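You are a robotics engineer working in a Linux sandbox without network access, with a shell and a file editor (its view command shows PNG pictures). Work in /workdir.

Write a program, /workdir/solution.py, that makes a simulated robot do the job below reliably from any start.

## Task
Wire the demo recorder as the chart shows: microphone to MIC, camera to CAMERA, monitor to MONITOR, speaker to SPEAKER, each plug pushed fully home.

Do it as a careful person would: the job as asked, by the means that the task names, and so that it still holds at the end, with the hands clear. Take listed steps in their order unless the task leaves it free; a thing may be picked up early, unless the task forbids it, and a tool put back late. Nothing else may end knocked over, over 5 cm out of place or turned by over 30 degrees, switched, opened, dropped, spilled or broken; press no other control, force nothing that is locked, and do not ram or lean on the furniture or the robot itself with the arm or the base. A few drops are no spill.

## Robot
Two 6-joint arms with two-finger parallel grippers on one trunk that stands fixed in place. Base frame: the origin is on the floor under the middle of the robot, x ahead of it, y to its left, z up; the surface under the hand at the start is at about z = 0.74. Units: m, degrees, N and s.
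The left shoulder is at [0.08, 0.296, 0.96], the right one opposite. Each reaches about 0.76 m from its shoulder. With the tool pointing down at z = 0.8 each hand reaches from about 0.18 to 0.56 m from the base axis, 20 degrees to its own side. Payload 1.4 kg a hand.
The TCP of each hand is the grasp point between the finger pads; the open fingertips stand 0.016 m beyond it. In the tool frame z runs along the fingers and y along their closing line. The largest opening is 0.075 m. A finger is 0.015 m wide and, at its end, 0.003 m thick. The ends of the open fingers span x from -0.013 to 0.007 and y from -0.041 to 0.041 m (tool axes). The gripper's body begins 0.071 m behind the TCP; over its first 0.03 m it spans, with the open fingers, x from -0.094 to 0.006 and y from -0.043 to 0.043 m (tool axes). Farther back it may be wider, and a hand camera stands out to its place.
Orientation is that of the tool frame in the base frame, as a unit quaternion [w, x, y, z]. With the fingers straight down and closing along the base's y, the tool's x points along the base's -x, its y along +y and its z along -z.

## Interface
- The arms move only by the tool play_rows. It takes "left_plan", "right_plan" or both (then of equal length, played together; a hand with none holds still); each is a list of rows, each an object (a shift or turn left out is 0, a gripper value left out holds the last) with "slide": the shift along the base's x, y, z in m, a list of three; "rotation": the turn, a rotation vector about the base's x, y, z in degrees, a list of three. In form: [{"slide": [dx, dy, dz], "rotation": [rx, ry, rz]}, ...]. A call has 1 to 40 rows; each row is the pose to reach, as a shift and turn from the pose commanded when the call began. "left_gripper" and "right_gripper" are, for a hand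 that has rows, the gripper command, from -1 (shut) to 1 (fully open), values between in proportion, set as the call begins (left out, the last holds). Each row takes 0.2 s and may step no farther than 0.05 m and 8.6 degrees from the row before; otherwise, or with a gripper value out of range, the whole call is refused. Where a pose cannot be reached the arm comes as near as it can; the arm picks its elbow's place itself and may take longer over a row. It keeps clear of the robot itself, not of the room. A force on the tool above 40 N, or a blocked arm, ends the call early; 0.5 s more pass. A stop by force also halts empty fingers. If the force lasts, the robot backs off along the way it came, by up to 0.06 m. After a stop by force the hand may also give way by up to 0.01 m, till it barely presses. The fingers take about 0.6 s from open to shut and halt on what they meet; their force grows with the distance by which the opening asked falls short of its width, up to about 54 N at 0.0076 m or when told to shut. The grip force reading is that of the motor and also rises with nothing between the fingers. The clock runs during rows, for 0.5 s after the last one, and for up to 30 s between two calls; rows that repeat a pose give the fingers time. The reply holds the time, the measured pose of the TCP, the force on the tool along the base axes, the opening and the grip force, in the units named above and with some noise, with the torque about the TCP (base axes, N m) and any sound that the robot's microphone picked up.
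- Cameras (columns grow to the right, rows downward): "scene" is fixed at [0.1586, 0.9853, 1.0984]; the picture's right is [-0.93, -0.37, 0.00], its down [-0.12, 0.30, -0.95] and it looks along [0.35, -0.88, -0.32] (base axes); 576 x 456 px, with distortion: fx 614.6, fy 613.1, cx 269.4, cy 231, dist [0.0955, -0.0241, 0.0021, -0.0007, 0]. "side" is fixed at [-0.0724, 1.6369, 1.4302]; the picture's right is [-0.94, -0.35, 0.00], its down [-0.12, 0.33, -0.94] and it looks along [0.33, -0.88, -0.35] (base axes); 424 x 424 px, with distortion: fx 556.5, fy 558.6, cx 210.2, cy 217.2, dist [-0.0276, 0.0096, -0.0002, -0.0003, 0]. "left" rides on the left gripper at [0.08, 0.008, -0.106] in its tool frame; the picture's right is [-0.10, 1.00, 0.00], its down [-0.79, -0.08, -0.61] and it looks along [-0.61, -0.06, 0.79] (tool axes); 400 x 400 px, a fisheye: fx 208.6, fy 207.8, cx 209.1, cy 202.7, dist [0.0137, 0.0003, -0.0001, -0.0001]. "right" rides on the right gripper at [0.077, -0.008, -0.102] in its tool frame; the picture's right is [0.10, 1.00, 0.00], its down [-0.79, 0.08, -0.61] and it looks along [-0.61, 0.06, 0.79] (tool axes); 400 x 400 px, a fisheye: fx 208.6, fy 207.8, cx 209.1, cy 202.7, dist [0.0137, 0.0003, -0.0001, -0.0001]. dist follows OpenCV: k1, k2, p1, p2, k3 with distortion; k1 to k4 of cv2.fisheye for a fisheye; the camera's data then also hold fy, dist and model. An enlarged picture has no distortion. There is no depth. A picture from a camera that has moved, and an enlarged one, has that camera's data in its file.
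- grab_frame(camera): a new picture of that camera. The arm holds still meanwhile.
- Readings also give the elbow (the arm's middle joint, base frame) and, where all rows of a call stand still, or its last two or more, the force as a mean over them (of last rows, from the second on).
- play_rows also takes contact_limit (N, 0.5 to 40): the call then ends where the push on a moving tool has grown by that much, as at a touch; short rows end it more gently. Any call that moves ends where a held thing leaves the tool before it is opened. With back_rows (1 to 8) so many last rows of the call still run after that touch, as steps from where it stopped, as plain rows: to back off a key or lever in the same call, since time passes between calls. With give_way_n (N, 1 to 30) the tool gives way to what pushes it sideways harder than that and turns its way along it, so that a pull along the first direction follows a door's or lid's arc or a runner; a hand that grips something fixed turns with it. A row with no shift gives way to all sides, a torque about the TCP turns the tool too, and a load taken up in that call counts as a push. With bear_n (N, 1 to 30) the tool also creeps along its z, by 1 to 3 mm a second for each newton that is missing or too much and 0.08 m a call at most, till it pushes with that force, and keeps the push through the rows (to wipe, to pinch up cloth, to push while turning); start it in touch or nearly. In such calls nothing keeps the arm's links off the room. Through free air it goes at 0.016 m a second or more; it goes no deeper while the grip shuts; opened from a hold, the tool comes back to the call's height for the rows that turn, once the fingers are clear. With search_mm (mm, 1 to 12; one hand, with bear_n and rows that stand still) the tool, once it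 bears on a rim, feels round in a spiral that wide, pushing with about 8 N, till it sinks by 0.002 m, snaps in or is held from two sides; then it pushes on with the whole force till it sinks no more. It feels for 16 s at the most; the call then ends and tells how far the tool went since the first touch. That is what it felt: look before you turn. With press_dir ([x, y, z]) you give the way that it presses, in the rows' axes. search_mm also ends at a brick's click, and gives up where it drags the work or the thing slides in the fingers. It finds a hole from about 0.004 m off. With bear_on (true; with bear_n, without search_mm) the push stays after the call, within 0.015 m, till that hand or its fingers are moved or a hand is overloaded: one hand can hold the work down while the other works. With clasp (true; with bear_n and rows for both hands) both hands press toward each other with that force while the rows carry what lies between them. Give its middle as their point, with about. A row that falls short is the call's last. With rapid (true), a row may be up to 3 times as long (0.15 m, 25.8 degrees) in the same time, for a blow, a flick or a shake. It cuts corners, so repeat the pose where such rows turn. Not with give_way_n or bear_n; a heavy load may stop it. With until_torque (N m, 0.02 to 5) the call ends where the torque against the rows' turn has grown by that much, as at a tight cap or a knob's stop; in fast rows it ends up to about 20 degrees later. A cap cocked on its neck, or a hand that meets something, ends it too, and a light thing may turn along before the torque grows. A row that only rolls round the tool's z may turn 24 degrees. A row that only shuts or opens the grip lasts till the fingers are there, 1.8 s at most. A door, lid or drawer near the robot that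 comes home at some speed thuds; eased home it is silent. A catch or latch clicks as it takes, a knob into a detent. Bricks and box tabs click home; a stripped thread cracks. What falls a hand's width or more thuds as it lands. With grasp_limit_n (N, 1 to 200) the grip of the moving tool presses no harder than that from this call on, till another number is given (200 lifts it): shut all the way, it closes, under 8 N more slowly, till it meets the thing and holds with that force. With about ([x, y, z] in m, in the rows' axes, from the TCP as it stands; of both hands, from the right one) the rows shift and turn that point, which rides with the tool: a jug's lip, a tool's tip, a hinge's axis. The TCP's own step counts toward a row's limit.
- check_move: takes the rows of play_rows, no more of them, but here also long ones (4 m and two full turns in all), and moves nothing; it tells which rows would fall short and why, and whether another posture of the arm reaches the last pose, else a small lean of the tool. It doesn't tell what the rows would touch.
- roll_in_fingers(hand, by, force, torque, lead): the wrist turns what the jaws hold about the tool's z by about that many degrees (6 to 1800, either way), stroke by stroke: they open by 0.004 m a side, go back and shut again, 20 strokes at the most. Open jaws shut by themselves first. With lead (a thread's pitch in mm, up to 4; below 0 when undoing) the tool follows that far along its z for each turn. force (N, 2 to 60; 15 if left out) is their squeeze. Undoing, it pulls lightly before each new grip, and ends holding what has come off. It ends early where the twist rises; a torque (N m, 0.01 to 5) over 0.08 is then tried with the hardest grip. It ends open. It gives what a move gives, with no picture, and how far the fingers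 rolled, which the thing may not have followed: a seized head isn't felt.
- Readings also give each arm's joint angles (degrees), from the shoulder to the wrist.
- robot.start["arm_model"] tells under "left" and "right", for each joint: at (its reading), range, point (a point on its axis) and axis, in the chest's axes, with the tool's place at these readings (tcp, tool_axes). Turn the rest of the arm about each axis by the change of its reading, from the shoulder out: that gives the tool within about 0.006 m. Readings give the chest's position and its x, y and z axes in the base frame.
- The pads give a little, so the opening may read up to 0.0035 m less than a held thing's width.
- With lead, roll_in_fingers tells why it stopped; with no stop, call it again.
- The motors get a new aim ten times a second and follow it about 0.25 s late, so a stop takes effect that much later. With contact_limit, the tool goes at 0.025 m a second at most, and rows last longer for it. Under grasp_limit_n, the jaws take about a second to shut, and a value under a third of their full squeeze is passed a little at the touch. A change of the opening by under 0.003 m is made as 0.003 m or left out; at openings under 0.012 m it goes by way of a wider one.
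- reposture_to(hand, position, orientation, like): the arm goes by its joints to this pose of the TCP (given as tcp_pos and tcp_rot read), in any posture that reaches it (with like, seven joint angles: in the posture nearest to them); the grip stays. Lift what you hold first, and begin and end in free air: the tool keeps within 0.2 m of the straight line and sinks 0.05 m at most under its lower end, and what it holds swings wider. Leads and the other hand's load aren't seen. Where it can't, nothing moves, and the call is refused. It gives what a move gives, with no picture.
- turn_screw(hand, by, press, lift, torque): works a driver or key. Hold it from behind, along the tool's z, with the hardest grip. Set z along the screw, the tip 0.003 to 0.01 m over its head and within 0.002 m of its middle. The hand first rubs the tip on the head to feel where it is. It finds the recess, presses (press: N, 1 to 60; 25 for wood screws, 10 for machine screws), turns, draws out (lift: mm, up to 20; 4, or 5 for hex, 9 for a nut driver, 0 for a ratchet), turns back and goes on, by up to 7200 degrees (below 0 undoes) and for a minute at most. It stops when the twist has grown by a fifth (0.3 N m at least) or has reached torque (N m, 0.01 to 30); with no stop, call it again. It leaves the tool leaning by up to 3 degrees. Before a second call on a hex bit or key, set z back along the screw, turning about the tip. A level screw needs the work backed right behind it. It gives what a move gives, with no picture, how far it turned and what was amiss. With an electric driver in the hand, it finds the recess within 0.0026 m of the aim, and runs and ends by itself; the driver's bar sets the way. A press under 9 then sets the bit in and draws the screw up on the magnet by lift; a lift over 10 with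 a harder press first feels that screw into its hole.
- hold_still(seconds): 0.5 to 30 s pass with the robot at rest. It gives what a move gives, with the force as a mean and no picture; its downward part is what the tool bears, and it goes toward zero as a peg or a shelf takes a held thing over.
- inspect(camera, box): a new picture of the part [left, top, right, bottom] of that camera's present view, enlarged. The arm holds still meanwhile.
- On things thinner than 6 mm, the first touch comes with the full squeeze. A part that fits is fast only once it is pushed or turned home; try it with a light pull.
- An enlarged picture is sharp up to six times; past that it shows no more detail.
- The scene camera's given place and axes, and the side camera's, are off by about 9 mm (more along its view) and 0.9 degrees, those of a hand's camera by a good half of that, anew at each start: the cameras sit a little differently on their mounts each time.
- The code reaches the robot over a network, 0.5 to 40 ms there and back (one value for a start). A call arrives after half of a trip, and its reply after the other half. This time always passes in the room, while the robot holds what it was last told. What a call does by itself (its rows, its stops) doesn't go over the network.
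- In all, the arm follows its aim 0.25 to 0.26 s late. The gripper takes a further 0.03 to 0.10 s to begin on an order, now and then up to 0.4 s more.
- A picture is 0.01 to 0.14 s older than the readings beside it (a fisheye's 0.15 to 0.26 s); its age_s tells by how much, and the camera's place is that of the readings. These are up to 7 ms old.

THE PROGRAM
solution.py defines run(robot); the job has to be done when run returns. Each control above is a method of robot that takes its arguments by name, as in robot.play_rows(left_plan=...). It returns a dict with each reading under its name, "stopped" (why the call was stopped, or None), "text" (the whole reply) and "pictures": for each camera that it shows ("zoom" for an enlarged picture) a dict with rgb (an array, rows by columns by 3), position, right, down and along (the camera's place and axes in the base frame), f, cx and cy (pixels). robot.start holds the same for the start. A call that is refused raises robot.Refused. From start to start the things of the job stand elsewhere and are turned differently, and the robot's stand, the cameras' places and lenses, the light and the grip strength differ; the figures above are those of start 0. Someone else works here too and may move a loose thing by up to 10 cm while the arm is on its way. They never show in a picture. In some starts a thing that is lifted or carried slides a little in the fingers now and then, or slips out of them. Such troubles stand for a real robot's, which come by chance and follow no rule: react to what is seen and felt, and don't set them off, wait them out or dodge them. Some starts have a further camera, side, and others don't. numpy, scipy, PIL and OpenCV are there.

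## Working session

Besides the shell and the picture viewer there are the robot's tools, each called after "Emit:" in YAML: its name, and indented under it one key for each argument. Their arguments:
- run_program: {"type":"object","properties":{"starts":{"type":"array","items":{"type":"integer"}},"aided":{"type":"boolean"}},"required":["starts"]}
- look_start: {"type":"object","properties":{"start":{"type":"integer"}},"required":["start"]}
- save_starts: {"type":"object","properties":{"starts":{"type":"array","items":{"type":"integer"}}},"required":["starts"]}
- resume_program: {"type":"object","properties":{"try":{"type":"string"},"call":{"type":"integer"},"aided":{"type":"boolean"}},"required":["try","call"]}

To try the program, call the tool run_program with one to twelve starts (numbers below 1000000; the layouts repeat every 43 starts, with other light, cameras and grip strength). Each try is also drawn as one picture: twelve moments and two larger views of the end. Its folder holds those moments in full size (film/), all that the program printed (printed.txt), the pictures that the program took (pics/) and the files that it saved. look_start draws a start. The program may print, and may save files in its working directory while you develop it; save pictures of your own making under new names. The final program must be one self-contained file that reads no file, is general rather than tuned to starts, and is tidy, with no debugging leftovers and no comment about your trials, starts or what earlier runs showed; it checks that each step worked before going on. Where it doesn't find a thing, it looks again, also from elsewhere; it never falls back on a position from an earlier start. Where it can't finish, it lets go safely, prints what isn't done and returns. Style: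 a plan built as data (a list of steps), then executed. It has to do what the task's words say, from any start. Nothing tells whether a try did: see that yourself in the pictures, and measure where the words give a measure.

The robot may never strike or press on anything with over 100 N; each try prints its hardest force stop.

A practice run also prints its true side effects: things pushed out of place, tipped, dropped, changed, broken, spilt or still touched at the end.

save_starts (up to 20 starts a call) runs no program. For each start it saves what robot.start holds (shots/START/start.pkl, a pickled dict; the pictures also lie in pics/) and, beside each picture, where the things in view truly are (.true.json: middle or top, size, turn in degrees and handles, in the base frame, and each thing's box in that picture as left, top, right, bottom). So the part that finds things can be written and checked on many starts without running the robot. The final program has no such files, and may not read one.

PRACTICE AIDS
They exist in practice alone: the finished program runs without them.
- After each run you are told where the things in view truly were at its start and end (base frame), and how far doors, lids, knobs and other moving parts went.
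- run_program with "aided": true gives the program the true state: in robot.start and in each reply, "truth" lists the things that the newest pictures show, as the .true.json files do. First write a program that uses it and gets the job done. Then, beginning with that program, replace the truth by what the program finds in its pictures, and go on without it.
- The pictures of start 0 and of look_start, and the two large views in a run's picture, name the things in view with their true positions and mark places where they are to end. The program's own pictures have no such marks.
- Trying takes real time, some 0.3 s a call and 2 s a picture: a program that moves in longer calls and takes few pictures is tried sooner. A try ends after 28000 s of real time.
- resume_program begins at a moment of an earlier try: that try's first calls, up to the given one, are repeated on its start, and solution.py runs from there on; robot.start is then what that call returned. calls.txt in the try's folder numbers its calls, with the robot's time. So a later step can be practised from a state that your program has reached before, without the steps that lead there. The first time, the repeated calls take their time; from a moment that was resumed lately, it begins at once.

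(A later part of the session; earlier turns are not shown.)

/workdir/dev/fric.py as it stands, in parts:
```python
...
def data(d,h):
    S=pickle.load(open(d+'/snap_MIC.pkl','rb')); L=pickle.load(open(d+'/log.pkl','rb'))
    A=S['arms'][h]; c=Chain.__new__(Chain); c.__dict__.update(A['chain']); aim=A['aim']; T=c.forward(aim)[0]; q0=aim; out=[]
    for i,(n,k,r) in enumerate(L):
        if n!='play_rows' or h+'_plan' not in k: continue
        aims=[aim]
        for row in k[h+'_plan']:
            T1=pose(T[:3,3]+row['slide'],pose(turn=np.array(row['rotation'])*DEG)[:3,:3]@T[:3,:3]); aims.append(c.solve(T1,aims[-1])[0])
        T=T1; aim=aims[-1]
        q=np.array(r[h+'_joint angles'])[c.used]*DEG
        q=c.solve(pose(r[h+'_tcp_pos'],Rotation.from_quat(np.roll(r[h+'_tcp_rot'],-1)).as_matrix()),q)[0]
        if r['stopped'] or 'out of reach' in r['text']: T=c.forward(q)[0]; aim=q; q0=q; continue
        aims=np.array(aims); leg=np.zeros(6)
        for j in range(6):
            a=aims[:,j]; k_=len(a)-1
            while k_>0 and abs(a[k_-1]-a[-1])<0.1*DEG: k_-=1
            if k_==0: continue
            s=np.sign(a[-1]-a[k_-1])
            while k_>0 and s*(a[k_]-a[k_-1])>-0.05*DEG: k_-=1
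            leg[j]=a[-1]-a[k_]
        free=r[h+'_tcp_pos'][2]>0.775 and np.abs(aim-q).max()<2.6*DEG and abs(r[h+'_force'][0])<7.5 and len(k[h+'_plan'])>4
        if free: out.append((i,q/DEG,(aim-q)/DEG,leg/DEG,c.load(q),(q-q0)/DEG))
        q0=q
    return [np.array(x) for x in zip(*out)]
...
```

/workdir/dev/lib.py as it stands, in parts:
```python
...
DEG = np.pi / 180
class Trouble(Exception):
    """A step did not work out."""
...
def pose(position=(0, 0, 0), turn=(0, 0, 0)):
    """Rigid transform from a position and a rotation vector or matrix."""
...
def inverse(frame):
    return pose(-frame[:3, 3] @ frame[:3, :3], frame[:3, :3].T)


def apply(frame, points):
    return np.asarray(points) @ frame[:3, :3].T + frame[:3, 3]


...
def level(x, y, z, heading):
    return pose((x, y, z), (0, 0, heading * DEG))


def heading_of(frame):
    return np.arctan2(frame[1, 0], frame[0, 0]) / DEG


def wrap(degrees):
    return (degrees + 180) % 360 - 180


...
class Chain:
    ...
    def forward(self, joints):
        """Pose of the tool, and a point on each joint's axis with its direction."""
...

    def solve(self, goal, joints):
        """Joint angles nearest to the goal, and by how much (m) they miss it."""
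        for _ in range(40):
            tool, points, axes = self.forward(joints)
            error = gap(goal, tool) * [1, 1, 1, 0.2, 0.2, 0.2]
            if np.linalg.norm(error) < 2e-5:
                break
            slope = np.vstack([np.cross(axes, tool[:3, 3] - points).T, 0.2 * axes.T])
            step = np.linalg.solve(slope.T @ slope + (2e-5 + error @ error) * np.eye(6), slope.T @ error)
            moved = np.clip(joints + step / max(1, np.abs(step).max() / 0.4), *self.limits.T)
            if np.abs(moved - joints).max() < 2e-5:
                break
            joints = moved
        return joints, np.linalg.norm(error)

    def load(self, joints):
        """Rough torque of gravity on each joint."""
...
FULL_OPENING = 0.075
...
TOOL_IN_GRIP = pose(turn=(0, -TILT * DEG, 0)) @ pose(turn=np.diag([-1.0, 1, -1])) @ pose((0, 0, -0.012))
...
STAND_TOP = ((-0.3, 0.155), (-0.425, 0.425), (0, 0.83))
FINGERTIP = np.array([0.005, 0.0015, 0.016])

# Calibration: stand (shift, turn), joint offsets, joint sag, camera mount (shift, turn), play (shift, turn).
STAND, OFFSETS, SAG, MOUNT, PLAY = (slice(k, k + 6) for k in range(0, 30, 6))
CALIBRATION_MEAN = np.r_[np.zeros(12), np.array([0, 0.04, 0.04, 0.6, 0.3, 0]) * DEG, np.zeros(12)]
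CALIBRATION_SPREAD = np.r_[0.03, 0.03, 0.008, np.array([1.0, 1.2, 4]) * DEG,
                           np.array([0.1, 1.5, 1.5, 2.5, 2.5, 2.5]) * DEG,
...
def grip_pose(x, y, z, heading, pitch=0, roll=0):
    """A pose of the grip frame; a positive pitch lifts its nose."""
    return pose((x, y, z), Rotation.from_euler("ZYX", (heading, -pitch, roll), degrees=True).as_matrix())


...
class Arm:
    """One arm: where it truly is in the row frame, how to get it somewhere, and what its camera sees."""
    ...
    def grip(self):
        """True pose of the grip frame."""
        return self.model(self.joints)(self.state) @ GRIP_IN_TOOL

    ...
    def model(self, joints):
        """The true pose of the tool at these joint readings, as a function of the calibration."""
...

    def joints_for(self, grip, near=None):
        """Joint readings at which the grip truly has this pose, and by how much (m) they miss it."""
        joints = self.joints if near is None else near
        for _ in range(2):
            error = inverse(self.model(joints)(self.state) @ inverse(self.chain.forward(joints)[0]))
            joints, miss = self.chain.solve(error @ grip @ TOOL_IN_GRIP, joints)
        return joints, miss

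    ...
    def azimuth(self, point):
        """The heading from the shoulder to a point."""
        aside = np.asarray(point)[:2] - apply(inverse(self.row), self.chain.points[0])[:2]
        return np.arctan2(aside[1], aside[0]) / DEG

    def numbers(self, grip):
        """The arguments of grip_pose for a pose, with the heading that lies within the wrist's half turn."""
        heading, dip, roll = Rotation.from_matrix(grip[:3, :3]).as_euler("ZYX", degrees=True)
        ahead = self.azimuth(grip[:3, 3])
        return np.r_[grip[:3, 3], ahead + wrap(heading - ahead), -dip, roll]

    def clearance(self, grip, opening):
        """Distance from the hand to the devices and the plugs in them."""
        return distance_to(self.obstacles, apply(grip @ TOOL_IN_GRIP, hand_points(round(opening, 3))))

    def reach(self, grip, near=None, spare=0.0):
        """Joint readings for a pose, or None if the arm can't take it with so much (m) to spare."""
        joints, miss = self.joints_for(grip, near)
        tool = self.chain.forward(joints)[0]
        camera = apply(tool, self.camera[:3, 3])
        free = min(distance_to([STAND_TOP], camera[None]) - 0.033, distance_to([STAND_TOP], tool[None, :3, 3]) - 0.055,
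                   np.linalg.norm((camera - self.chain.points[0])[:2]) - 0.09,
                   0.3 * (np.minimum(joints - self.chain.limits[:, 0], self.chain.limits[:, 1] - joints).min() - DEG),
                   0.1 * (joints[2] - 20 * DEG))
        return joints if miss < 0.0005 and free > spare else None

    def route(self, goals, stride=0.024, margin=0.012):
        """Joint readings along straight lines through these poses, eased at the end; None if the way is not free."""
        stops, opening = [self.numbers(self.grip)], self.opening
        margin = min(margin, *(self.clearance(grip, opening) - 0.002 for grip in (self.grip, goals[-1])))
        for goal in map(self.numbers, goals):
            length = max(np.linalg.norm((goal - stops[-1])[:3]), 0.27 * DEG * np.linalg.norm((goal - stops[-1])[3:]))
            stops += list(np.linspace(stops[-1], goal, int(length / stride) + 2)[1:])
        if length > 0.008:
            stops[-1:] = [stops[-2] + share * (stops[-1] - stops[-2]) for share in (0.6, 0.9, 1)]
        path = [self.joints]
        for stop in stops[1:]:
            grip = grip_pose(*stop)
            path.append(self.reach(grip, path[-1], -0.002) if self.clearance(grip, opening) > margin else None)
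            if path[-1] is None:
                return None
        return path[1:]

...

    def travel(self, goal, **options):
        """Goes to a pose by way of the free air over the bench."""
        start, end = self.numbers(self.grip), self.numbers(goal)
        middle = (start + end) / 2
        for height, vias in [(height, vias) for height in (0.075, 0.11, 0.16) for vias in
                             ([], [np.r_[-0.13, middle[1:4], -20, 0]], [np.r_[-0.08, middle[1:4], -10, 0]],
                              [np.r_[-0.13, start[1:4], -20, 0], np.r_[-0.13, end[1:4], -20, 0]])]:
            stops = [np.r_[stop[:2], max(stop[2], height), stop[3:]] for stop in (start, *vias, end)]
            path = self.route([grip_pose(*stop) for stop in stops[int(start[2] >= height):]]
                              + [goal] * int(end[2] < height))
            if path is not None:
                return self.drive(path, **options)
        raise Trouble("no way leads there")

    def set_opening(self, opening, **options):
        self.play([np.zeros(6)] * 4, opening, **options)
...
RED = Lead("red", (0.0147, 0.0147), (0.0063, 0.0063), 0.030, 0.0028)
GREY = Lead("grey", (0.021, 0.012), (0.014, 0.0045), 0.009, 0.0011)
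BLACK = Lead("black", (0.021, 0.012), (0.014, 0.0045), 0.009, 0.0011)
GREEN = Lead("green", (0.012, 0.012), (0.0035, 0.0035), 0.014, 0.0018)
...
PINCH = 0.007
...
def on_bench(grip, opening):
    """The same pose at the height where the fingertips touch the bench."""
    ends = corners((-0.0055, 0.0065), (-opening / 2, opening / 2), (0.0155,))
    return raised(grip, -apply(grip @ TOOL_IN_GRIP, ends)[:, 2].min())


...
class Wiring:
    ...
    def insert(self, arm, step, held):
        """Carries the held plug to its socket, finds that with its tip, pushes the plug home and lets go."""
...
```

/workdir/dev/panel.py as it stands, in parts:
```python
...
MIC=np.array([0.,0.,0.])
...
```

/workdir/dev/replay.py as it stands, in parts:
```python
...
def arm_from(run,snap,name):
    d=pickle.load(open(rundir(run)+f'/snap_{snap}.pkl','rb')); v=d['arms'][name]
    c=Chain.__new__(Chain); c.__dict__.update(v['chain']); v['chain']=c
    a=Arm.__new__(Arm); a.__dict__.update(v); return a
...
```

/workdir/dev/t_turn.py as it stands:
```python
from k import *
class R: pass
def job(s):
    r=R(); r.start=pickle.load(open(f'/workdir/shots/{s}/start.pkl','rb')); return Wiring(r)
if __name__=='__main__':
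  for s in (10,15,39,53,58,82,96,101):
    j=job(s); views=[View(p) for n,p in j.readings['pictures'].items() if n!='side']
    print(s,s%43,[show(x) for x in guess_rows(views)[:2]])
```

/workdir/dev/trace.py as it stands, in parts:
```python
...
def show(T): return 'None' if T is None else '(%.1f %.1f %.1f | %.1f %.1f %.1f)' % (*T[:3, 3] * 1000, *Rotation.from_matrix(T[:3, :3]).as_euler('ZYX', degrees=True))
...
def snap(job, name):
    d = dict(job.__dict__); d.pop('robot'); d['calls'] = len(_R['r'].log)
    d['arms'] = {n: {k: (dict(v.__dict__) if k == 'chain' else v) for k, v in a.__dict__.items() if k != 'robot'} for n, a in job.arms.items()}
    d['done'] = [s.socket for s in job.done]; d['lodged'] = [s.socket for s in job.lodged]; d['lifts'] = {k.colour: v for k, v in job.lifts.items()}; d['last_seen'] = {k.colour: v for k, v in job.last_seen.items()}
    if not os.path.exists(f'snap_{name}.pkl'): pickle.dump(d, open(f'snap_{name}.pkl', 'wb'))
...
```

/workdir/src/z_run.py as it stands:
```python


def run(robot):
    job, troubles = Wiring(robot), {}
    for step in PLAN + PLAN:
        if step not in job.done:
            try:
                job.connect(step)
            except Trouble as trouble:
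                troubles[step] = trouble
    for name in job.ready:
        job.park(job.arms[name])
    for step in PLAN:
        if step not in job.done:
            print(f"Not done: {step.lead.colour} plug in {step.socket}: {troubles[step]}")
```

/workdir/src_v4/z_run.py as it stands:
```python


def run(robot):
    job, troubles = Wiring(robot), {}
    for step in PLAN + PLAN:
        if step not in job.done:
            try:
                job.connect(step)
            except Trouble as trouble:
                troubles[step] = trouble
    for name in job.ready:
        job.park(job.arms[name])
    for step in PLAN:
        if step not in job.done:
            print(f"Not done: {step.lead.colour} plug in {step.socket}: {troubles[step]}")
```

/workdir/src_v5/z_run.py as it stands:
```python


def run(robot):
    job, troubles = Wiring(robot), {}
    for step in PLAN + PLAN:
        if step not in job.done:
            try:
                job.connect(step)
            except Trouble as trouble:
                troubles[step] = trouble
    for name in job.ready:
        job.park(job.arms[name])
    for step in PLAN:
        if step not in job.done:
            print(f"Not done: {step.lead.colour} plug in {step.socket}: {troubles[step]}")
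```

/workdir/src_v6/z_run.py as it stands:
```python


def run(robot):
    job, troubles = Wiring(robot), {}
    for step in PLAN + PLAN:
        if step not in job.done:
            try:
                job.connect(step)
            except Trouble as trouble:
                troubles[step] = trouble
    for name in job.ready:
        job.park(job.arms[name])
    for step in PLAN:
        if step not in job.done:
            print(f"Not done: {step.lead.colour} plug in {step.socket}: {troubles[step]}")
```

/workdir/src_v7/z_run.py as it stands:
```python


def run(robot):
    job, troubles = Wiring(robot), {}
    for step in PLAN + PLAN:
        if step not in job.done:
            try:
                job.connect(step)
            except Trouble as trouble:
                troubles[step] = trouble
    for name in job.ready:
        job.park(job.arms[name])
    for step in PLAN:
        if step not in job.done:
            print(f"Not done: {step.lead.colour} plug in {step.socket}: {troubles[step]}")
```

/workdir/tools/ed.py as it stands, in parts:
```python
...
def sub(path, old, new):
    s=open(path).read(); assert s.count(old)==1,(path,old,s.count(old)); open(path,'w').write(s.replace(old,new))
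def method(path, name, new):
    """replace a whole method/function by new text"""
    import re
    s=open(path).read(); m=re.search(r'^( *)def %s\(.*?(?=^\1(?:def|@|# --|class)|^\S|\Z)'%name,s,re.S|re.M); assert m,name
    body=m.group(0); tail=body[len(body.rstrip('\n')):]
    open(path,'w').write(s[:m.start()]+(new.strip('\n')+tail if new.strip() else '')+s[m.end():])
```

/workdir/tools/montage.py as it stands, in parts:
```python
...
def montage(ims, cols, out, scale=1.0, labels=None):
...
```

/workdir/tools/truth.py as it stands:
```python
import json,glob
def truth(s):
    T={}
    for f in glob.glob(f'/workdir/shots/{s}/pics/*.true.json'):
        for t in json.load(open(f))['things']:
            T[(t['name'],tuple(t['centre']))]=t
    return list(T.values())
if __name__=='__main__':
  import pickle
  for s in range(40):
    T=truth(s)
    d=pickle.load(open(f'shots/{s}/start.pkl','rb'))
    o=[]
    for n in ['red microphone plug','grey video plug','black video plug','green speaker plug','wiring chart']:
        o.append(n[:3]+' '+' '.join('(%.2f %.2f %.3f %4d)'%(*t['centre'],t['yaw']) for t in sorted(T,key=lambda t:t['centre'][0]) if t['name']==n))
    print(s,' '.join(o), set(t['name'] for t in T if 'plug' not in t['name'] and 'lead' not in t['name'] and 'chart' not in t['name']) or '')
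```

```bash
cd /workdir; tools/build.sh src/z_run.py dev/trace.py; ls shots/10 shots/10/* | head -20; ls shots | tr '\n' ' '; python3 - <<'E'
import sys,cv2,glob; sys.path.insert(0,'tools')
from montage import montage
fs=[]
for s in (10,15,39):
    for c in ('scene','left','right'):
        fs+=glob.glob(f'shots/{s}/pics/*_{c}.png')
montage(fs,3,'out/m1.png',0.8,[f[6:] for f in fs])
E
```

```text
shots/10/start.pkl

shots/10:
pics
start.pkl

shots/10/pics:
000_left.json
000_left.png
000_left.true.json
000_right.json
000_right.png
000_right.true.json
000_scene.json
000_scene.png
000_scene.true.json
000_side.json
000_side.png
000_side.true.json
0 1 10 1000 1001 1002 101 11 12 13 14 15 16 17 18 19 2 20 21 22 23 24 25 26 27 28 29 3 30 31 32 33 34 35 36 37 38 39 4 40 41 42 43 5 5000 53 58 6 7 77777 8 82 86 9 96 
```

View /workdir/out/m1.png

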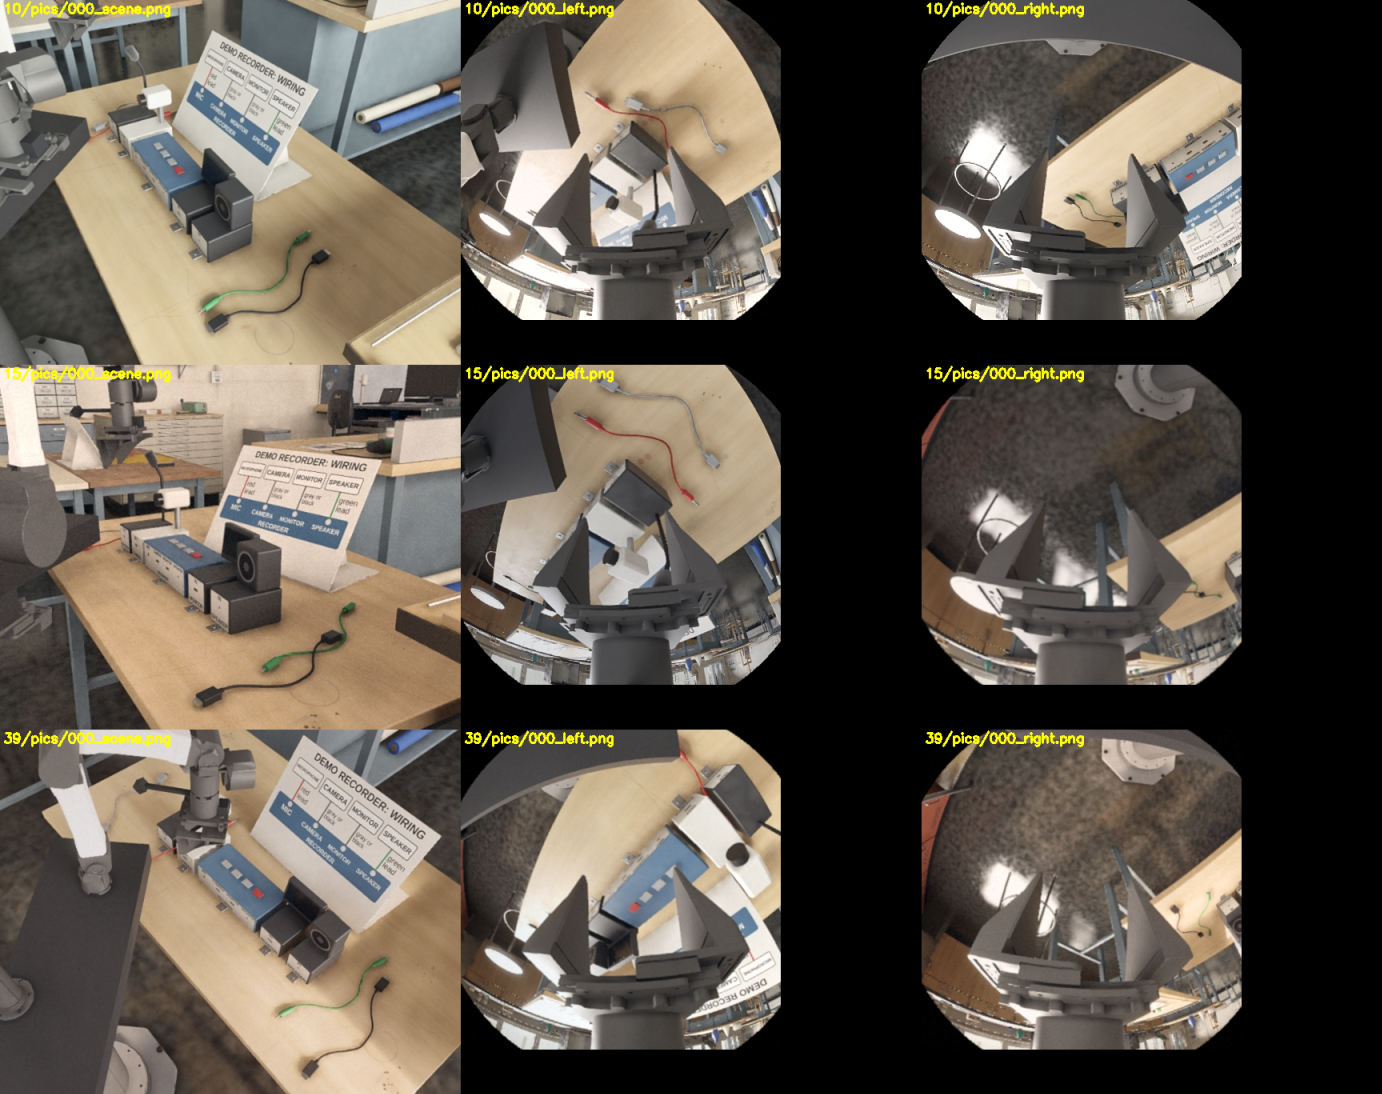

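```bash
cd /workdir && cat dev/t_t3.py | head -50; python3 - <<'E'
import pickle,json,numpy as np
s=pickle.load(open('shots/10/start.pkl','rb'))
print(s['arm_model']['left'])
for n in (10,53,96,15,58,101,39,82):
    s=pickle.load(open(f'shots/{n}/start.pkl','rb'))
    print(n,list(s['pictures']),s['left_tcp_pos'],s['right_tcp_pos'],s['pictures']['scene']['position'])
print(open('shots/10/pics/000_scene.true.json').read()[:1500])
E
ls runs | grep -E "start(10|53|96|15|58|101|39|82)$"
```

```text
from t_turn import *
from truth import truth
for s in (10,15,39,53,58,82,96,101):
    j=job(s); views=[View(p) for n,p in j.readings['pictures'].items() if n!='side']
    print(s,s%43,[show(x) for x in guess_rows(views)[:2]], list(j.readings['pictures']), j.readings['left_tcp_pos'], j.readings['right_tcp_pos'], j.readings['chest position'])
    if s<43:
        row=level(0.364,0.343,0.74,45)
        for t in {(t['name'],tuple(t['centre'])):t for t in truth(s)}.values():
            print('    ',t['name'],(apply(inverse(row),t['centre'])*1000).round(),t.get('yaw_deg',t.get('turn')), [k for k in t if 'yaw' in k or 'turn' in k][:0])
{'at': [-78.57, 1.99, 0.0, 94.81, 83.54, 90.07, -77.95], 'range': [[-148.0, 173.0], [-88.0, 118.0], [0.0, 0.0], [2.0, 175.0], [-88.0, 88.0], [2.0, 178.0], [-118.0, 118.0]], 'point': [[0.06, 0.3, -0.0409], [0.064, 0.3196, 0.0], [0.064, 0.3196, 0.0], [0.0658, 0.3286, 0.2638], [0.1154, 0.574, 0.2944], [0.1231, 0.6123, 0.2201], [0.1152, 0.5734, 0.1851]], 'axis': [[0.0, 0.0, -1.0], [-0.9802, 0.1982, 0.0], [0.0, 0.0, 0.0], [-0.9802, 0.1982, 0.0], [-0.9802, 0.1982, 0.0], [0.1982, 0.9801, -0.006], [0.0025, 0.0057, 1.0]], 'slides': [False, False, False, False, False, False, False], 'tcp': [0.0709, 0.5722, 0.0542], 'tool_axes': [[-0.9999, -0.0108, 0.0025], [-0.0108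, 0.9999, -0.0056], [-0.0025, -0.0057, -1.0]]}
10 ['scene', 'right', 'left', 'side'] [0.0711, 0.5722, 1.014] [0.2703, 0.0136, 0.9843] [ 0.7242 -0.4044  1.4337]
53 ['scene', 'right', 'left', 'side'] [0.0863, 0.6399, 0.9815] [0.2689, 0.0369, 0.9836] [ 0.759  -0.4938  1.2055]
96 ['scene', 'right', 'left', 'side'] [0.0857, 0.6422, 0.9815] [0.3962, -0.3037, 0.8839] [ 0.6811 -0.6017  1.301 ]
15 ['scene', 'right', 'left', 'side'] [0.1556, 0.5377, 0.9791] [0.3981, -0.3031, 0.8844] [ 0.7714 -0.6203  1.1524]
58 ['scene', 'right', 'left', 'side'] [0.1564, 0.545, 0.9827] [0.3157, -0.3473, 0.9777] [-0.6169  0.6223  1.204 ]
101 ['scene', 'right', 'left', 'side'] [0.263, 0.2967, 1.0145] [0.3151, -0.3469, 0.9779] [ 0.557  -0.5834  1.4873]
39 ['scene', 'right', 'left', 'side'] [0.2681, 0.3637, 0.982] [0.3166, -0.3477, 0.9789] [ 0.3913 -0.3384  1.7809]
82 ['scene', 'right', 'left', 'side'] [0.2516, 0.3546, 0.9817] [0.3158, -0.347, 0.9799] [ 0.7469 -0.5098  1.4365]
{"time_s": 0.0, "things": [{"name": "red microphone lead", "centre": [0.179, 0.596, 0.744], "corners": [[0.271, 0.661, 0.747], [0.271, 0.661, 0.747], [0.125, 0.497, 0.747], [0.125, 0.497, 0.747]], "top_z": 0.747, "box": [115, 158, 138, 172]}, {"name": "red microphone plug", "centre": [0.102, 0.471, 0.747], "size": [0.015, 0.015, 0.072], "yaw": 138.0, "tilt": 90, "foot_top_z": [0.74, 0.755]}, {"name": "red microphone plug", "centre": [0.294, 0.686, 0.747], "size": [0.015, 0.015, 0.072], "yaw": -42.0, "tilt": 90, "foot_top_z": [0.74, 0.755], "box": [205, 138, 223, 147]}, {"name": "grey video lead", "centre": [0.153, 0.69, 0.743], "corners": [[0.225, 0.776, 0.746], [0.225, 0.776, 0.746], [0.126, 0.58, 0.746], [0.126, 0.58, 0.746]], "top_z": 0.746, "box": [132, 128, 173, 155]}, {"name": "grey video plug", "centre": [0.115, 0.559, 0.746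], "size": [0.021, 0.012, 0.051], "yaw": 153.0, "tilt": 90, "foot_top_z": [0.74, 0.752], "box": [113, 153, 132, 164]}, {"name": "grey video plug", "centre": [0.236, 0.797, 0.746], "size": [0.021, 0.012, 0.051], "yaw": -27.0, "tilt": 90, "foot_top_z": [0.74, 0.752]}, {"name": "black video lead", "centre": [0.734, 0.09, 0.743], "corners": [[0.785, 0.19, 0.746], [0.785, 0.19, 0.746], [0.643, 0.022, 0.746], [0.643, 0.022, 0.746]], "top_z": 0.746, "box": [287, 327, 391, 396]}, {"name": "black video plug", "centre": [0.628, 0.004, 0.746], "size": [0.021, 0.012, 0.051], "yaw": 140.0, "tilt": 90, "foot_top_z": [0.74, 0.752], "box": [256, 392, 288, 417]}, {"
004_start10
027_start10
```

```bash
cd /workdir && cat dev/t_turn.py; cat tools/truth.py | head -20; cat dev/replay.py
```

```text
from k import *
class R: pass
def job(s):
    r=R(); r.start=pickle.load(open(f'/workdir/shots/{s}/start.pkl','rb')); return Wiring(r)
if __name__=='__main__':
  for s in (10,15,39,53,58,82,96,101):
    j=job(s); views=[View(p) for n,p in j.readings['pictures'].items() if n!='side']
    print(s,s%43,[show(x) for x in guess_rows(views)[:2]])
import json,glob
def truth(s):
    T={}
    for f in glob.glob(f'/workdir/shots/{s}/pics/*.true.json'):
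        for t in json.load(open(f))['things']:
            T[(t['name'],tuple(t['centre']))]=t
    return list(T.values())
if __name__=='__main__':
  import pickle
  for s in range(40):
    T=truth(s)
    d=pickle.load(open(f'shots/{s}/start.pkl','rb'))
    o=[]
    for n in ['red microphone plug','grey video plug','black video plug','green speaker plug','wiring chart']:
        o.append(n[:3]+' '+' '.join('(%.2f %.2f %.3f %4d)'%(*t['centre'],t['yaw']) for t in sorted(T,key=lambda t:t['centre'][0]) if t['name']==n))
    print(s,' '.join(o), set(t['name'] for t in T if 'plug' not in t['name'] and 'lead' not in t['name'] and 'chart' not in t['name']) or '')
# offline: rebuild an Arm from a snapshot and the pictures of a run
from k import *
import glob, json
from PIL import Image
def rundir(run): return glob.glob(f'/workdir/runs/{run}*')[0]
def picture(path):
    d=json.load(open(path[:-4]+'.json')); d=d.get('camera',d) if isinstance(d.get('camera'),dict) else d
    d=dict(d); d['rgb']=np.array(Image.open(path).convert('RGB')); return d
def arm_from(run,snap,name):
    d=pickle.load(open(rundir(run)+f'/snap_{snap}.pkl','rb')); v=d['arms'][name]
    c=Chain.__new__(Chain); c.__dict__.update(v['chain']); v['chain']=c
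    a=Arm.__new__(Arm); a.__dict__.update(v); return a
def shots(run):
    log=pickle.load(open(rundir(run)+'/log.pkl','rb'))
    calls=[i for i,l in enumerate(log) if l and l[0] in('grab_frame','inspect')]
    pics=[p for p in sorted(glob.glob(rundir(run)+'/pics/*.png')) if not p.split('/')[-1].startswith('000')]
    return log,dict(zip(calls,pics[-len(calls):]))
```

```bash
cd /workdir && cat > dev/t_map.py <<'E'
from t_turn import *
import multiprocessing as mp
ROW=level(0.364,0.343,0.74,45)
def turned(s=15):
    j=job(s)
    for a in j.arms.values(): a.row=ROW
    j.row=ROW
    return j
j=turned()
def seed(arm,grip):
    az=np.arctan2(*(apply(ROW,grip[:3,3])-arm.chain.points[0])[1::-1])
    return np.array([-az,30*DEG,80*DEG,60*DEG,90*DEG,0])
def ok(arm,grip,spare=0.004):
    return arm.reach(grip,seed(arm,grip),spare) is not None
def cell(a):
    name,x,y,pitches,z=a; arm=j.arms[name]
    good=[h for h in range(-180,180,15) if any(ok(arm,grip_pose(x,y,z,h,p)) for p in pitches)]
    if not good: return '.'
    runs=[];s=good[0];p=s
    for h in good[1:]+[999]:
        if h!=p+15: runs.append(f'{s}:{p}'); s=h
        p=h
    return ','.join(runs)
if __name__=='__main__':
    name=sys.argv[1]; pitches=eval(sys.argv[2]); xs=eval(sys.argv[3]); ys=eval(sys.argv[4]); z=float(sys.argv[5]) if len(sys.argv)>5 else 0.007
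    with mp.Pool(8) as P: r=P.map(cell,[(name,x/1000,y/1000,pitches,z) for y in ys for x in xs])
    print('     '+''.join('%-17d'%x for x in xs))
    for i,y in enumerate(ys): print('%4d '%y+''.join('%-17s'%c for c in r[i*len(xs):(i+1)*len(xs)]))
E
nproc; cd dev; export OMP_NUM_THREADS=1; time python3 t_map.py left "[0]" "[-170,-130,-90,-50,0]" "range(500,-451,-50)"; python3 t_map.py right "[0,12]" "[-170,-130,-90,-50,-20,10]" "range(50,-501,-50)"
```

```text
2
     -170             -130             -90              -50              0                
 500 -15:15,75:165    -30:165          -30:165          -45:150          -45:150          
 450 -15:-15,105:165  -30:15,90:165    -30:150          -45:150          -45:150          
 400 120:165          -30:-15,105:150  -45:0,90:150     -45:150          -60:135          
 350 .                -30:-30,135:150  -45:-15,120:135  -60:0,90:135     -60:135          
 300 .                .                -60:-30,105:120  -60:-15,90:120   -75:0,75:120     
 250 .                .                .                -75:-45          -75:-15,60:105   
 200 .                .                .                .                -90:-45,45:90    
 150 .                .                .                -105:-75,45:75   -105:-60,30:90   
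 100 .                .                -120:-105,30:60  -120:-90,30:60   -105:-75,0:75    
  50 .                -135:-120,30:45  -135:-105,15:45  -120:-90,0:60    -120:60          
   0 -165:-120        -150:-105,15:30  -135:-75,0:45    -135:45          -135:60          
 -50 -165:-90,15:15   -150:-75,-15:30  -150:45          -150:45          -135:60          
-100 -165:-60,-30:15  -165:30          -150:30          -150:45          -150:45          
-150 -180:15          -165:30          -165:30          -150:45          -150:45          
-200 -180:15          -165:30          -165:30          -165:30          -150:45          
-250 -180:15          -180:30          -165:30          -165:30          -165:30          
-300 -180:15          -180:15          -165:15          -150:15          -135:15          
-350 -150:0           -150:0           -135:-15         -135:-15         -105:-15         
-400 -135:-30         -120:-45         -105:-45         -90:-45          .                
-450 .                .                .                .                .                
     -170             -130             -90              -50              -20              10               
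  50 .                30:60            15:60            .                .                .                
   0 30:60            15:60            0:60             0:45             .                .                
 -50 0:60             -15:60           -30:60           -15:45           15:15            .                
-100 -75:-75,-15:60   -60:75           -45:60           -30:45           0:30             .                
-150 -90:75           -60:75           -45:60           -30:45           -15:30           .                
-200 -90:75           -75:75           -60:60           -45:45           -30:30           .                
-250 -105:90          -75:75           -60:60           -45:45           -30:30           .                
-300 -105:90          -75:60           -60:60           -45:45           -30:15           .                
-350 -105:75          -75:60           -60:45           -45:30           -30:15           .                
-400 -105:60          -75:45           -60:30           -45:15           -30:0            .                
-450 -90:45           -75:45           -60:30           -45:0            .                .                
-500 -90:45           -75:30           -60:15           -30:-15          .                .                
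real	0m7.028s
user	0m12.956s
sys	0m0.152s
```

```bash
cd /workdir
cd dev; cat > t_g.py <<'E'
from t_map import *
from truth import truth
L={'red':RED,'grey':GREY,'black':BLACK,'green':GREEN}
def plugs(s):
    out={}
    for t in truth(s):
        if 'plug' in t['name']:
            lead=L[t['name'].split()[0]]; h=wrap(t['yaw']+45)
            c=apply(inverse(ROW),t['centre']); P=level(*c,h)@pose((-(lead.pin_length-0.01)/2,0,0))
            out.setdefault(lead,[]).append(P)
    return {l:sorted(v,key=lambda P:P[0,3]) for l,v in out.items()}
if __name__=='__main__':
  for s in (10,15,39):
    for lead,Ps in plugs(s).items():
        print(s,lead.colour,[show(P)[:-10] for P in Ps])
        for name in ('left','right'):
            if name=='right' and lead in(RED,GREY): continue
            arm=j.arms[name]; P=Ps[0]; found=[]
            for along in (0.012,0,-0.006,-0.014):
              for pitch in (-45,-32,-24,-17,-12,0,6,12,17,22):
                for roll in (0,12,-12):
                  sk=[k for k in (0,7,-7,14,-14,21,-21,32,-32,45,-45) if (lambda g: ok(arm,g,0.003) and arm.clearance(g,lead.body[0]+0.016)>0.004)(on_bench(grip_pose(*apply(P,(along,0,0))[:2],0,heading_of(P)+180+k,pitch,roll),lead.body[0]+0.016))]
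                  if sk: found.append((abs(sk[0])+2*abs(roll)+abs(along)*500+2*max(0,pitch),along,pitch,roll,sk[0]))
            print('     ',name,[f[1:] for f in sorted(found)[:5]])
E
OMP_NUM_THREADS=1 python3 t_g.py
```

```text
10 red ['(-84.8 276.3 7.0 | -177.', '(183.1 291.5 7.0 | 3.']
      left [(-0.006, -17, 0, -32), (-0.014, -17, 0, -32), (-0.014, -12, 0, -32), (-0.014, 0, 0, -32), (-0.006, -45, 0, 45)]
10 grey ['(-23.8 328.7 6.0 | -162.', '(231.0 411.7 6.0 | 18.']
      left [(-0.006, -32, 0, 7), (0.012, -45, 0, 7), (0, -32, 0, 14), (0, 0, 0, -14), (-0.014, -45, 0, 14)]
10 black ['(-53.5 -426.4 6.0 | -175.', '(213.3 -403.7 6.0 | 5.']
      left [(0, 6, -12, -21), (-0.006, 6, -12, -21), (0, 12, -12, -14), (0.012, 6, -12, -21), (-0.006, 12, -12, -14)]
      right [(0, 6, 0, 0), (0.012, 6, 0, 0), (-0.006, 6, 0, -7), (0, 12, 0, 0), (-0.006, 12, 0, 0)]
10 green ['(-45.4 -385.0 6.0 | -170.', '(218.6 -339.8 6.0 | 10.']
      left [(0, 0, -12, -7), (-0.006, 0, -12, -7), (0.012, 0, -12, -7), (-0.014, 0, -12, -7), (0, 6, -12, -7)]
      right [(0, 6, 0, 0), (0.012, 6, 0, 0), (-0.006, 6, 0, -7), (0, 0, -12, 0), (0, 12, 0, 0)]
15 red ['(-98.2 310.8 7.0 | -178.', '(169.6 322.1 7.0 | 2.']
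      left [(0, -32, 0, -7), (0.012, -45, 0, 14), (0.012, -32, 0, -14), (-0.014, -24, 0, -14), (0, -45, 0, 21)]
15 grey ['(-122.8 391.0 6.0 | -173.', '(143.3 421.5 6.0 | 7.']
      left [(0, -45, 0, 0), (0, -32, 0, 0), (0, -24, 0, 0), (-0.006, -45, 0, 0), (-0.006, -32, 0, 0)]
15 black ['(-119.3 -442.7 6.0 | -170.', '(144.7 -394.5 6.0 | 11.']
      left [(0, 6, -12, -32), (-0.006, 6, -12, -32), (0.012, 6, -12, -32), (-0.014, 6, -12, -32), (0, 17, 0, -45)]
      right [(0, 0, 0, 0), (-0.006, 0, 0, 0), (0.012, 0, 0, 0), (-0.014, 0, 0, 0), (0, 6, 0, 0)]
15 green ['(4.7 -416.5 6.0 | -159.', '(254.8 -319.6 6.0 | 21.']
      left [(0, 12, -12, -32), (0, 6, -12, -45), (-0.006, 17, 0, -45), (-0.006, 12, -12, -32), (-0.006, 6, -12, -45)]
      right [(0.012, 22, 0, -7), (0, 22, 0, -14), (0.012, 17, 0, -21), (0.012, 17, -12, 0), (0, 17, -12, -7)]
39 red ['(-82.7 244.0 7.0 | 172.', '(183.1 207.2 7.0 | -8.']
      left []
39 grey ['(-103.7 421.3 6.0 | -166.', '(156.0 485.2 6.0 | 14.']
      left [(0, -45, 0, 0), (0, -32, 0, 0), (0, -24, 0, 0), (0, -17, 0, 0), (0, -12, 0, 0)]
39 black ['(-133.4 -434.2 6.0 | -174.', '(133.4 -405.8 6.0 | 6.']
      left [(0, 0, -12, -32), (0, 6, -12, -21), (-0.006, 0, -12, -32), (-0.006, 6, -12, -21), (0.012, 0, -12, -32)]
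      right [(0, -12, 0, 0), (0, 0, 0, 0), (-0.006, 0, 0, 0), (0.012, -12, 0, 0), (0.012, 0, 0, 0)]
39 green ['(-85.0 -312.2 6.0 | 169.', '(177.6 -365.9 6.0 | -11.']
      left [(0, -24, 0, 0), (0, -17, 0, 0), (0, -12, 0, 0), (0, 0, 0, 0), (-0.006, -17, 0, 0)]
      right [(0, 0, 0, 0), (-0.006, 0, 0, 0), (0.012, -12, 0, 0), (0.012, 0, 0, 0), (-0.014, 0, 0, 0)]
```

```bash
cd /workdir && cp -r src src_v8 && python3 - <<'E'
import sys; sys.path.insert(0,'tools')
from ed import *
method(C,'joints_for','''
    def joints_for(self, grip, joints):
        """Joint readings, near to these, at which the grip truly has this pose, and by how much (m) they miss it."""
        for _ in range(2):
            error = inverse(self.model(joints)(self.state) @ inverse(self.chain.forward(joints)[0]))
            joints, miss = self.chain.solve(error @ grip @ TOOL_IN_GRIP, joints)
        return joints, miss
''')
sub(C,'''        joints, miss = self.joints_for(grip, near)
        tool = self.chain.forward(joints)[0]
''','''        joints, miss = self.joints_for(grip, self.chain.facing(apply(self.row, grip[:3, 3])) if near is None else near)
        tool = self.chain.forward(joints)[0]
''')
sub(A,'''    def solve(self, goal, joints):
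''','''    def facing(self, point):
        """A plain posture that is turned toward a point."""
        (x, y), (x0, y0) = point[:2] - self.points[0, :2], self.tool[:2, 3] - self.points[0, :2]
        turn = np.arctan2(x0 * y - y0 * x, x0 * x + y0 * y)
        return np.r_[self.rest[0] + turn * self.axes[0, 2], self.rest[1:5], 0]

    def solve(self, goal, joints):
''')
sub(C,'''    def route(self, goals''','''    def nearest(self, x, y, z, heading, pitch, opening=FULL_OPENING):
        """The free pose that the arm can take with the least change from the one wished for."""
        turn = wrap(self.azimuth((x, y)) - heading)
        for ahead, up, share, lean in LEEWAY:
            grip = grip_pose(x + ahead, y, z + up, heading + share * turn, pitch + lean)
            if self.clearance(grip, opening) > 0.008 and self.reach(grip, spare=0.003) is not None:
                return grip
        raise Trouble(f"the {self.name} arm can't get there")

    def route(self, goals''')
sub(C,'''FINGERTIP = np.array([0.005, 0.0015, 0.016])
''','''FINGERTIP = np.array([0.005, 0.0015, 0.016])
# Changes to a pose that can't be taken, least first: ahead, up, share of the turn to the arm's own heading, pitch.
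LEEWAY = sorted(itertools.product((0, 0.015, 0.03, 0.045, -0.03, -0.06), (0, 0.025, 0.05), (0, 0.2, 0.5, 1),
                                  (0, -8, -16, -28, 12, 24, 40, 56)),
                key=lambda change: np.abs(change) @ (35, 45, 3, 0.06))
''')
method(C,'travel','''
    def travel(self, goal, **options):
        """Goes to a pose by way of the free air over the bench."""
        start, end = self.numbers(self.grip), self.numbers(goal)
        middle = (start + end) / 2
        detours = [[], *([np.r_[x, middle[1:4], pitch, 0]] for x, pitch in ((-0.13, -20), (-0.08, -10))),
                   *([np.r_[x, stop[1:4], pitch, 0] for stop in (start, end)] for x, pitch in ((-0.13, -20), (-0.06, -30)))]
        for height, vias in itertools.product((0.075, 0.11, 0.16, 0.21), detours):
            stops = [np.r_[stop[:2], max(stop[2], height), stop[3:]] for stop in (start, *vias, end)]
            path = self.route([grip_pose(*stop) for stop in stops[int(start[2] >= height):]]
                              + [goal] * int(end[2] < height))
            if path is not None:
                return self.drive(path, **options)
        raise Trouble("no way leads there")
''')
E
cat > dev/fake.py <<'E'
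# kinematic stand-in for the robot: arms go exactly where they are led
from t_g import *
def make(snap=None,s=15):
    global j
    if snap:
        import replay
        j=turned(s)
        for n in j.arms:
            a=replay.arm_from(snap[0],snap[1],n); a.obstacles=j.obstacles; j.arms[n]=a
    else: j=turned(s)
    return j
def put(arm,joints):
    T=arm.chain.forward(joints)[0]; r=arm.readings
    r[arm.name+'_tcp_pos']=T[:3,3]; r[arm.name+'_tcp_rot']=np.roll(Rotation.from_matrix(T[:3,:3]).as_quat(),1)
    q=np.zeros(7); q[arm.chain.used]=joints/DEG; r[arm.name+'_joint angles']=q
def drive(arm,path,touching=False,opening=None,**k):
    put(arm,path[-1]); arm.log=getattr(arm,'log',[])+[path]
    if opening is not None: arm.readings[arm.name+'_width']=opening
Arm.drive=drive
def place(arm,grip): put(arm,arm.reach(grip,spare=-1))
def width(arm,w): arm.readings[arm.name+'_width']=w
def tr(f,*a,**k):
    try: f(*a,**k); return 'ok'
    except Trouble as t: return 'FAIL %s'%t
E
tools/build.sh src/z_run.py dev/trace.py; cd dev; cat > t_c.py <<'E'
from fake import *
import time
for s in (10,15,39):
  j=make(s=s)
  for name in ('left','right'):
    arm=j.arms[name]; side=arm.side; print(s,name,show(arm.grip))
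    for x,y,z,h,p in [(-0.13,0.13,0.17,0,4),(-0.13,0.03,0.17,0,4),(-0.1, 0.05, 0.12, 0, 0), (-0.11, 0.2, 0.08, 0, -32), (-0.1, 0.26, 0.12, 0, 0),(-0.12, 0.3, 0.08, -40, 0), (-0.12, 0.1, 0.08, 45, 0),(-0.09, 0.1, 0.07, 0, -32), (-0.09, 0.17, 0.05, 0, 0),(-0.11,0,0.08,0,-32)][:10 if s==10 else 2]:
        t=time.time()
        try: g=arm.nearest(x,side*y,z,side*h,p)
        except Trouble: print('   none',x,y); continue
        print('  ',(x,y,z,h,p),show(g),tr(arm.travel,g),len(arm.log[-1]),'%.1fs'%(time.time()-t))
E
OMP_NUM_THREADS=1 python3 t_c.py
```

```text
10 left (-45.9 368.6 260.3 | -44.9 32.2 -1.0)
   none -0.13 0.13
   (-0.13, 0.03, 0.17, 0, 4) (-130.0 30.0 170.0 | 0.0 -4.0 0.0) ok 25 0.1s
   (-0.1, 0.05, 0.12, 0, 0) (-100.0 50.0 120.0 | 0.0 0.0 0.0) ok 5 0.0s
   (-0.11, 0.2, 0.08, 0, -32) (-65.0 200.0 130.0 | 0.0 32.0 0.0) ok 16 0.4s
   (-0.1, 0.26, 0.12, 0, 0) (-85.0 260.0 120.0 | 0.0 8.0 0.0) ok 11 0.1s
   (-0.12, 0.3, 0.08, -40, 0) (-90.0 300.0 80.0 | -40.0 0.0 0.0) ok 11 0.0s
   (-0.12, 0.1, 0.08, 45, 0) (-105.0 100.0 80.0 | 45.0 0.0 0.0) ok 39 0.3s
   (-0.09, 0.1, 0.07, 0, -32) (-90.0 100.0 70.0 | 0.0 32.0 0.0) ok 12 0.0s
   (-0.09, 0.17, 0.05, 0, 0) (-45.0 170.0 50.0 | 0.0 28.0 0.0) ok 9 0.6s
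   (-0.11, 0, 0.08, 0, -32) (-110.0 0.0 80.0 | 0.0 32.0 0.0) ok 12 0.0s
10 right (-300.1 -166.7 229.4 | -44.2 32.6 -0.0)
   (-0.13, 0.13, 0.17, 0, 4) (-130.0 -130.0 170.0 | 0.0 -4.0 0.0) ok 14 0.0s
   (-0.13, 0.03, 0.17, 0, 4) (-130.0 -30.0 170.0 | 0.0 -4.0 0.0) ok 7 0.0s
   (-0.1, 0.05, 0.12, 0, 0) (-100.0 -50.0 120.0 | 0.0 0.0 0.0) ok 5 0.0s
   (-0.11, 0.2, 0.08, 0, -32) (-110.0 -200.0 80.0 | 0.0 8.0 0.0) ok 9 0.1s
   (-0.1, 0.26, 0.12, 0, 0) (-100.0 -260.0 120.0 | 0.0 0.0 0.0) ok 6 0.0s
   (-0.12, 0.3, 0.08, -40, 0) (-120.0 -300.0 80.0 | 40.0 0.0 0.0) ok 10 0.0s
   (-0.12, 0.1, 0.08, 45, 0) (-120.0 -100.0 80.0 | -45.0 0.0 0.0) ok 19 0.0s
   (-0.09, 0.1, 0.07, 0, -32) (-90.0 -100.0 70.0 | 0.0 -8.0 0.0) ok 10 0.3s
   (-0.09, 0.17, 0.05, 0, 0) (-90.0 -170.0 50.0 | 0.0 0.0 0.0) ok 8 0.0s
   (-0.11, 0, 0.08, 0, -32) (-110.0 0.0 80.0 | 0.0 -8.0 0.0) ok 12 0.3s
15 left (-10.9 284.8 225.5 | -44.7 32.8 -0.5)
   none -0.13 0.13
   (-0.13, 0.03, 0.17, 0, 4) (-130.0 30.0 170.0 | 0.0 -4.0 0.0) ok 23 0.1s
15 right (-434.1 -479.8 130.0 | -44.9 32.1 -0.5)
   (-0.13, 0.13, 0.17, 0, 4) (-130.0 -130.0 170.0 | 0.0 -4.0 0.0) ok 22 0.0s
   (-0.13, 0.03, 0.17, 0, 4) (-130.0 -30.0 170.0 | 0.0 -4.0 0.0) ok 7 0.0s
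39 left (-54.1 83.1 228.7 | -45.9 32.4 0.3)
   none -0.13 0.13
   (-0.13, 0.03, 0.17, 0, 4) (-130.0 30.0 170.0 | 0.0 -4.0 0.0) ok 14 0.0s
39 right (-522.7 -453.9 225.2 | -45.8 33.6 -0.3)
   (-0.13, 0.13, 0.17, 0, 4) (-130.0 -130.0 170.0 | 0.0 -4.0 0.0) ok 24 0.0s
   (-0.13, 0.03, 0.17, 0, 4) (-130.0 -30.0 170.0 | 0.0 -4.0 0.0) ok 7 0.0s
```

```bash
cd /workdir && ls dev; grep -l check_move dev/*.py; cat runs/027_start10/printed.txt | cut -c1-260 | head -14; tail -32 runs/027_start10/solution.py
```

```text
_resume.py
aims.py
base.py
common.py
e1.py
e2.py
e3.py
e4.py
e5.py
e6.py
e7.py
err1.py
err2.py
err3.py
fake.py
fric.py
harness.py
holds.pkl
k.py
lay.py
lib.py
map1.py
map2.py
map3.py
map4.py
map5.py
map6.py
mk_hold.py
moved.py
mv.py
panel.py
replay.py
t_aside.py
t_blk.py
t_box.py
t_c.py
t_cross.py
t_dead.py
t_dev.py
t_dip.py
t_dip2.py
t_dip3.py
t_find.py
t_g.py
t_half.py
t_hold.py
t_lift.py
t_load.py
t_map.py
t_meas.py
t_meas2.py
t_over.py
t_pin.py
t_plug.py
t_reg.py
t_res.py
t_row.py
t_t3.py
t_turn.py
t_turn2.py
t_way.py
trace.py
v.py
x1.py
dev/e3.py
dev/e6.py
dev/harness.py
dev/trace.py
t 10 y 0.3 first bad x -0.083 left hand would fall short: row 19, 20, 21, 22, 23, 24, 25 (row 19: the arm would meet the robot's body; short by 0.004 m and 0.0 degrees; no clear posture reaches the last pose from here; it does with the tool turned by [-21.0, -
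t 10 y 0.255 first bad x -0.063 left hand would fall short: row 14, 15, 16, 17, 18, 19, 20, 21, 22, 23, 24, 25 (row 14: the arm would meet the robot's body; short
t 10 y 0.216 first bad x -0.063 left hand would fall short: row 14, 15, 16, 17, 18, 19, 20, 21, 22, 23, 24, 25 (row 14: the arm would meet the robot's body; short
t 10 y 0.166 first bad x -0.063 left hand would fall short: row 14, 15, 16, 17, 18, 19, 20, 21, 22, 23, 24, 25 (row 14: the arm would meet the robot's body; short
t 10 y 0.12 first bad x -0.095 left hand would fall short: row 22, 23, 24, 25 (row 22: the arm would meet the robot's body; short by 0.005 m and 0.0 degrees; no 
t 10 y 0.084 first bad x None every row is in reach
t 15 y 0.3 first bad x -0.079 left hand would fall short: row 18, 19, 20, 21, 22, 23, 24, 25 (row 18: the arm would meet the robot's body; short by 0.007 m and 
t 15 y 0.255 first bad x -0.043 left hand would fall short: row 9, 10, 11, 12, 13, 14, 15, 16, 17, 18, 19, 20, 21, 22, 23, 24, 25 (row 9: the arm would meet the r
t 15 y 0.216 first bad x -0.047 left hand would fall short: row 10, 11, 12, 13, 14, 15, 16, 17, 18, 19, 20, 21, 22, 23, 24, 25 (row 10: the arm would meet the rob
t 15 y 0.166 first bad x -0.055 left hand would fall short: row 12, 13, 14, 15, 16, 17, 18, 19, 20, 21, 22, 23, 24, 25 (row 12: the arm would meet the robot's bod
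t 15 y 0.12 first bad x -0.087 left hand would fall short: row 20, 21, 22, 23, 24, 25 (row 20: the arm would meet the robot's body; short by 0.003 m and 0.0 degr
t 15 y 0.084 first bad x None every row is in reach
t 20 y 0.3 first bad x -0.071 left hand would fall short: row 16, 17, 18, 19, 20, 21, 22, 23, 24, 25 (row 16: the arm would meet the robot's body; short by 0.00
t 20 y 0.255 first bad x -0.023 left hand would fall short: row 4, 5, 6, 7, 8, 9, 10, 11, 12, 13, 14, 15, 16, 17, 18, 19, 20, 21, 22, 23, 24, 25 (row 4: the arm w
                if self.attempt(arm, step):
                    return
            except Trouble as mishap:
                trouble = mishap
                with suppress(Trouble):
                    self.recover(arm, step)
        raise trouble

    def park(self, arm):
        """Swings an arm to its side, high over the bench and clear of the devices."""
        to_row = inverse(arm.row)
        if arm.side * arm.tool_read[1, 3] > 0.38 and arm.tool_read[2, 3] > BENCH_HEIGHT + 0.17:
            return
        for x, y, z in ((0.28, 0.45, 0.95), (0.2, 0.42, 1.05), (0.26, 0.3, 1.05)):
            with suppress(Trouble):
                return arm.travel(to_row @ grip_pose(x, arm.side * y, z, 20 * arm.side, -32), opening=FULL_OPENING)


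import re
def show(T): return '(%.0f %.0f %.0f)' % (*T[:3, 3] * 1000,)
def run(robot):
    job = Wiring(robot); arm = job.arms['left']; row = level(0.37, 0.335, 0.74, 45)
    now = arm.tool_read; first = True
    for t in (10, 15, 20, 32):
        for y in (0.30, 0.255, 0.216, 0.166, 0.12, 0.084):
            xs = np.arange(-0.015, -0.11, -0.004)
            poses = [row @ grip_pose(0, y, 0.2, 0, t - 32) @ TOOL_IN_GRIP] + [row @ grip_pose(x, y, 0.04, 0, t - 32) @ TOOL_IN_GRIP for x in xs]
            rows = [gap(p, now) for p in poses]
            r = robot.check_move(left_plan=[{"slide": q[:3].tolist(), "rotation": (q[3:] / DEG).tolist()} for q in rows])
            text = ' | '.join(l for l in r['text'].split('\n') if not l.startswith(('clock', 'left_', 'right_', 'chest')))
            m = re.search(r'rows? (\d+)', text)
            print('t', t, 'y', y, 'first bad x', m and xs[max(0, int(m.group(1)) - 2)].round(3), text[:400 if first else 130]); first = False
```

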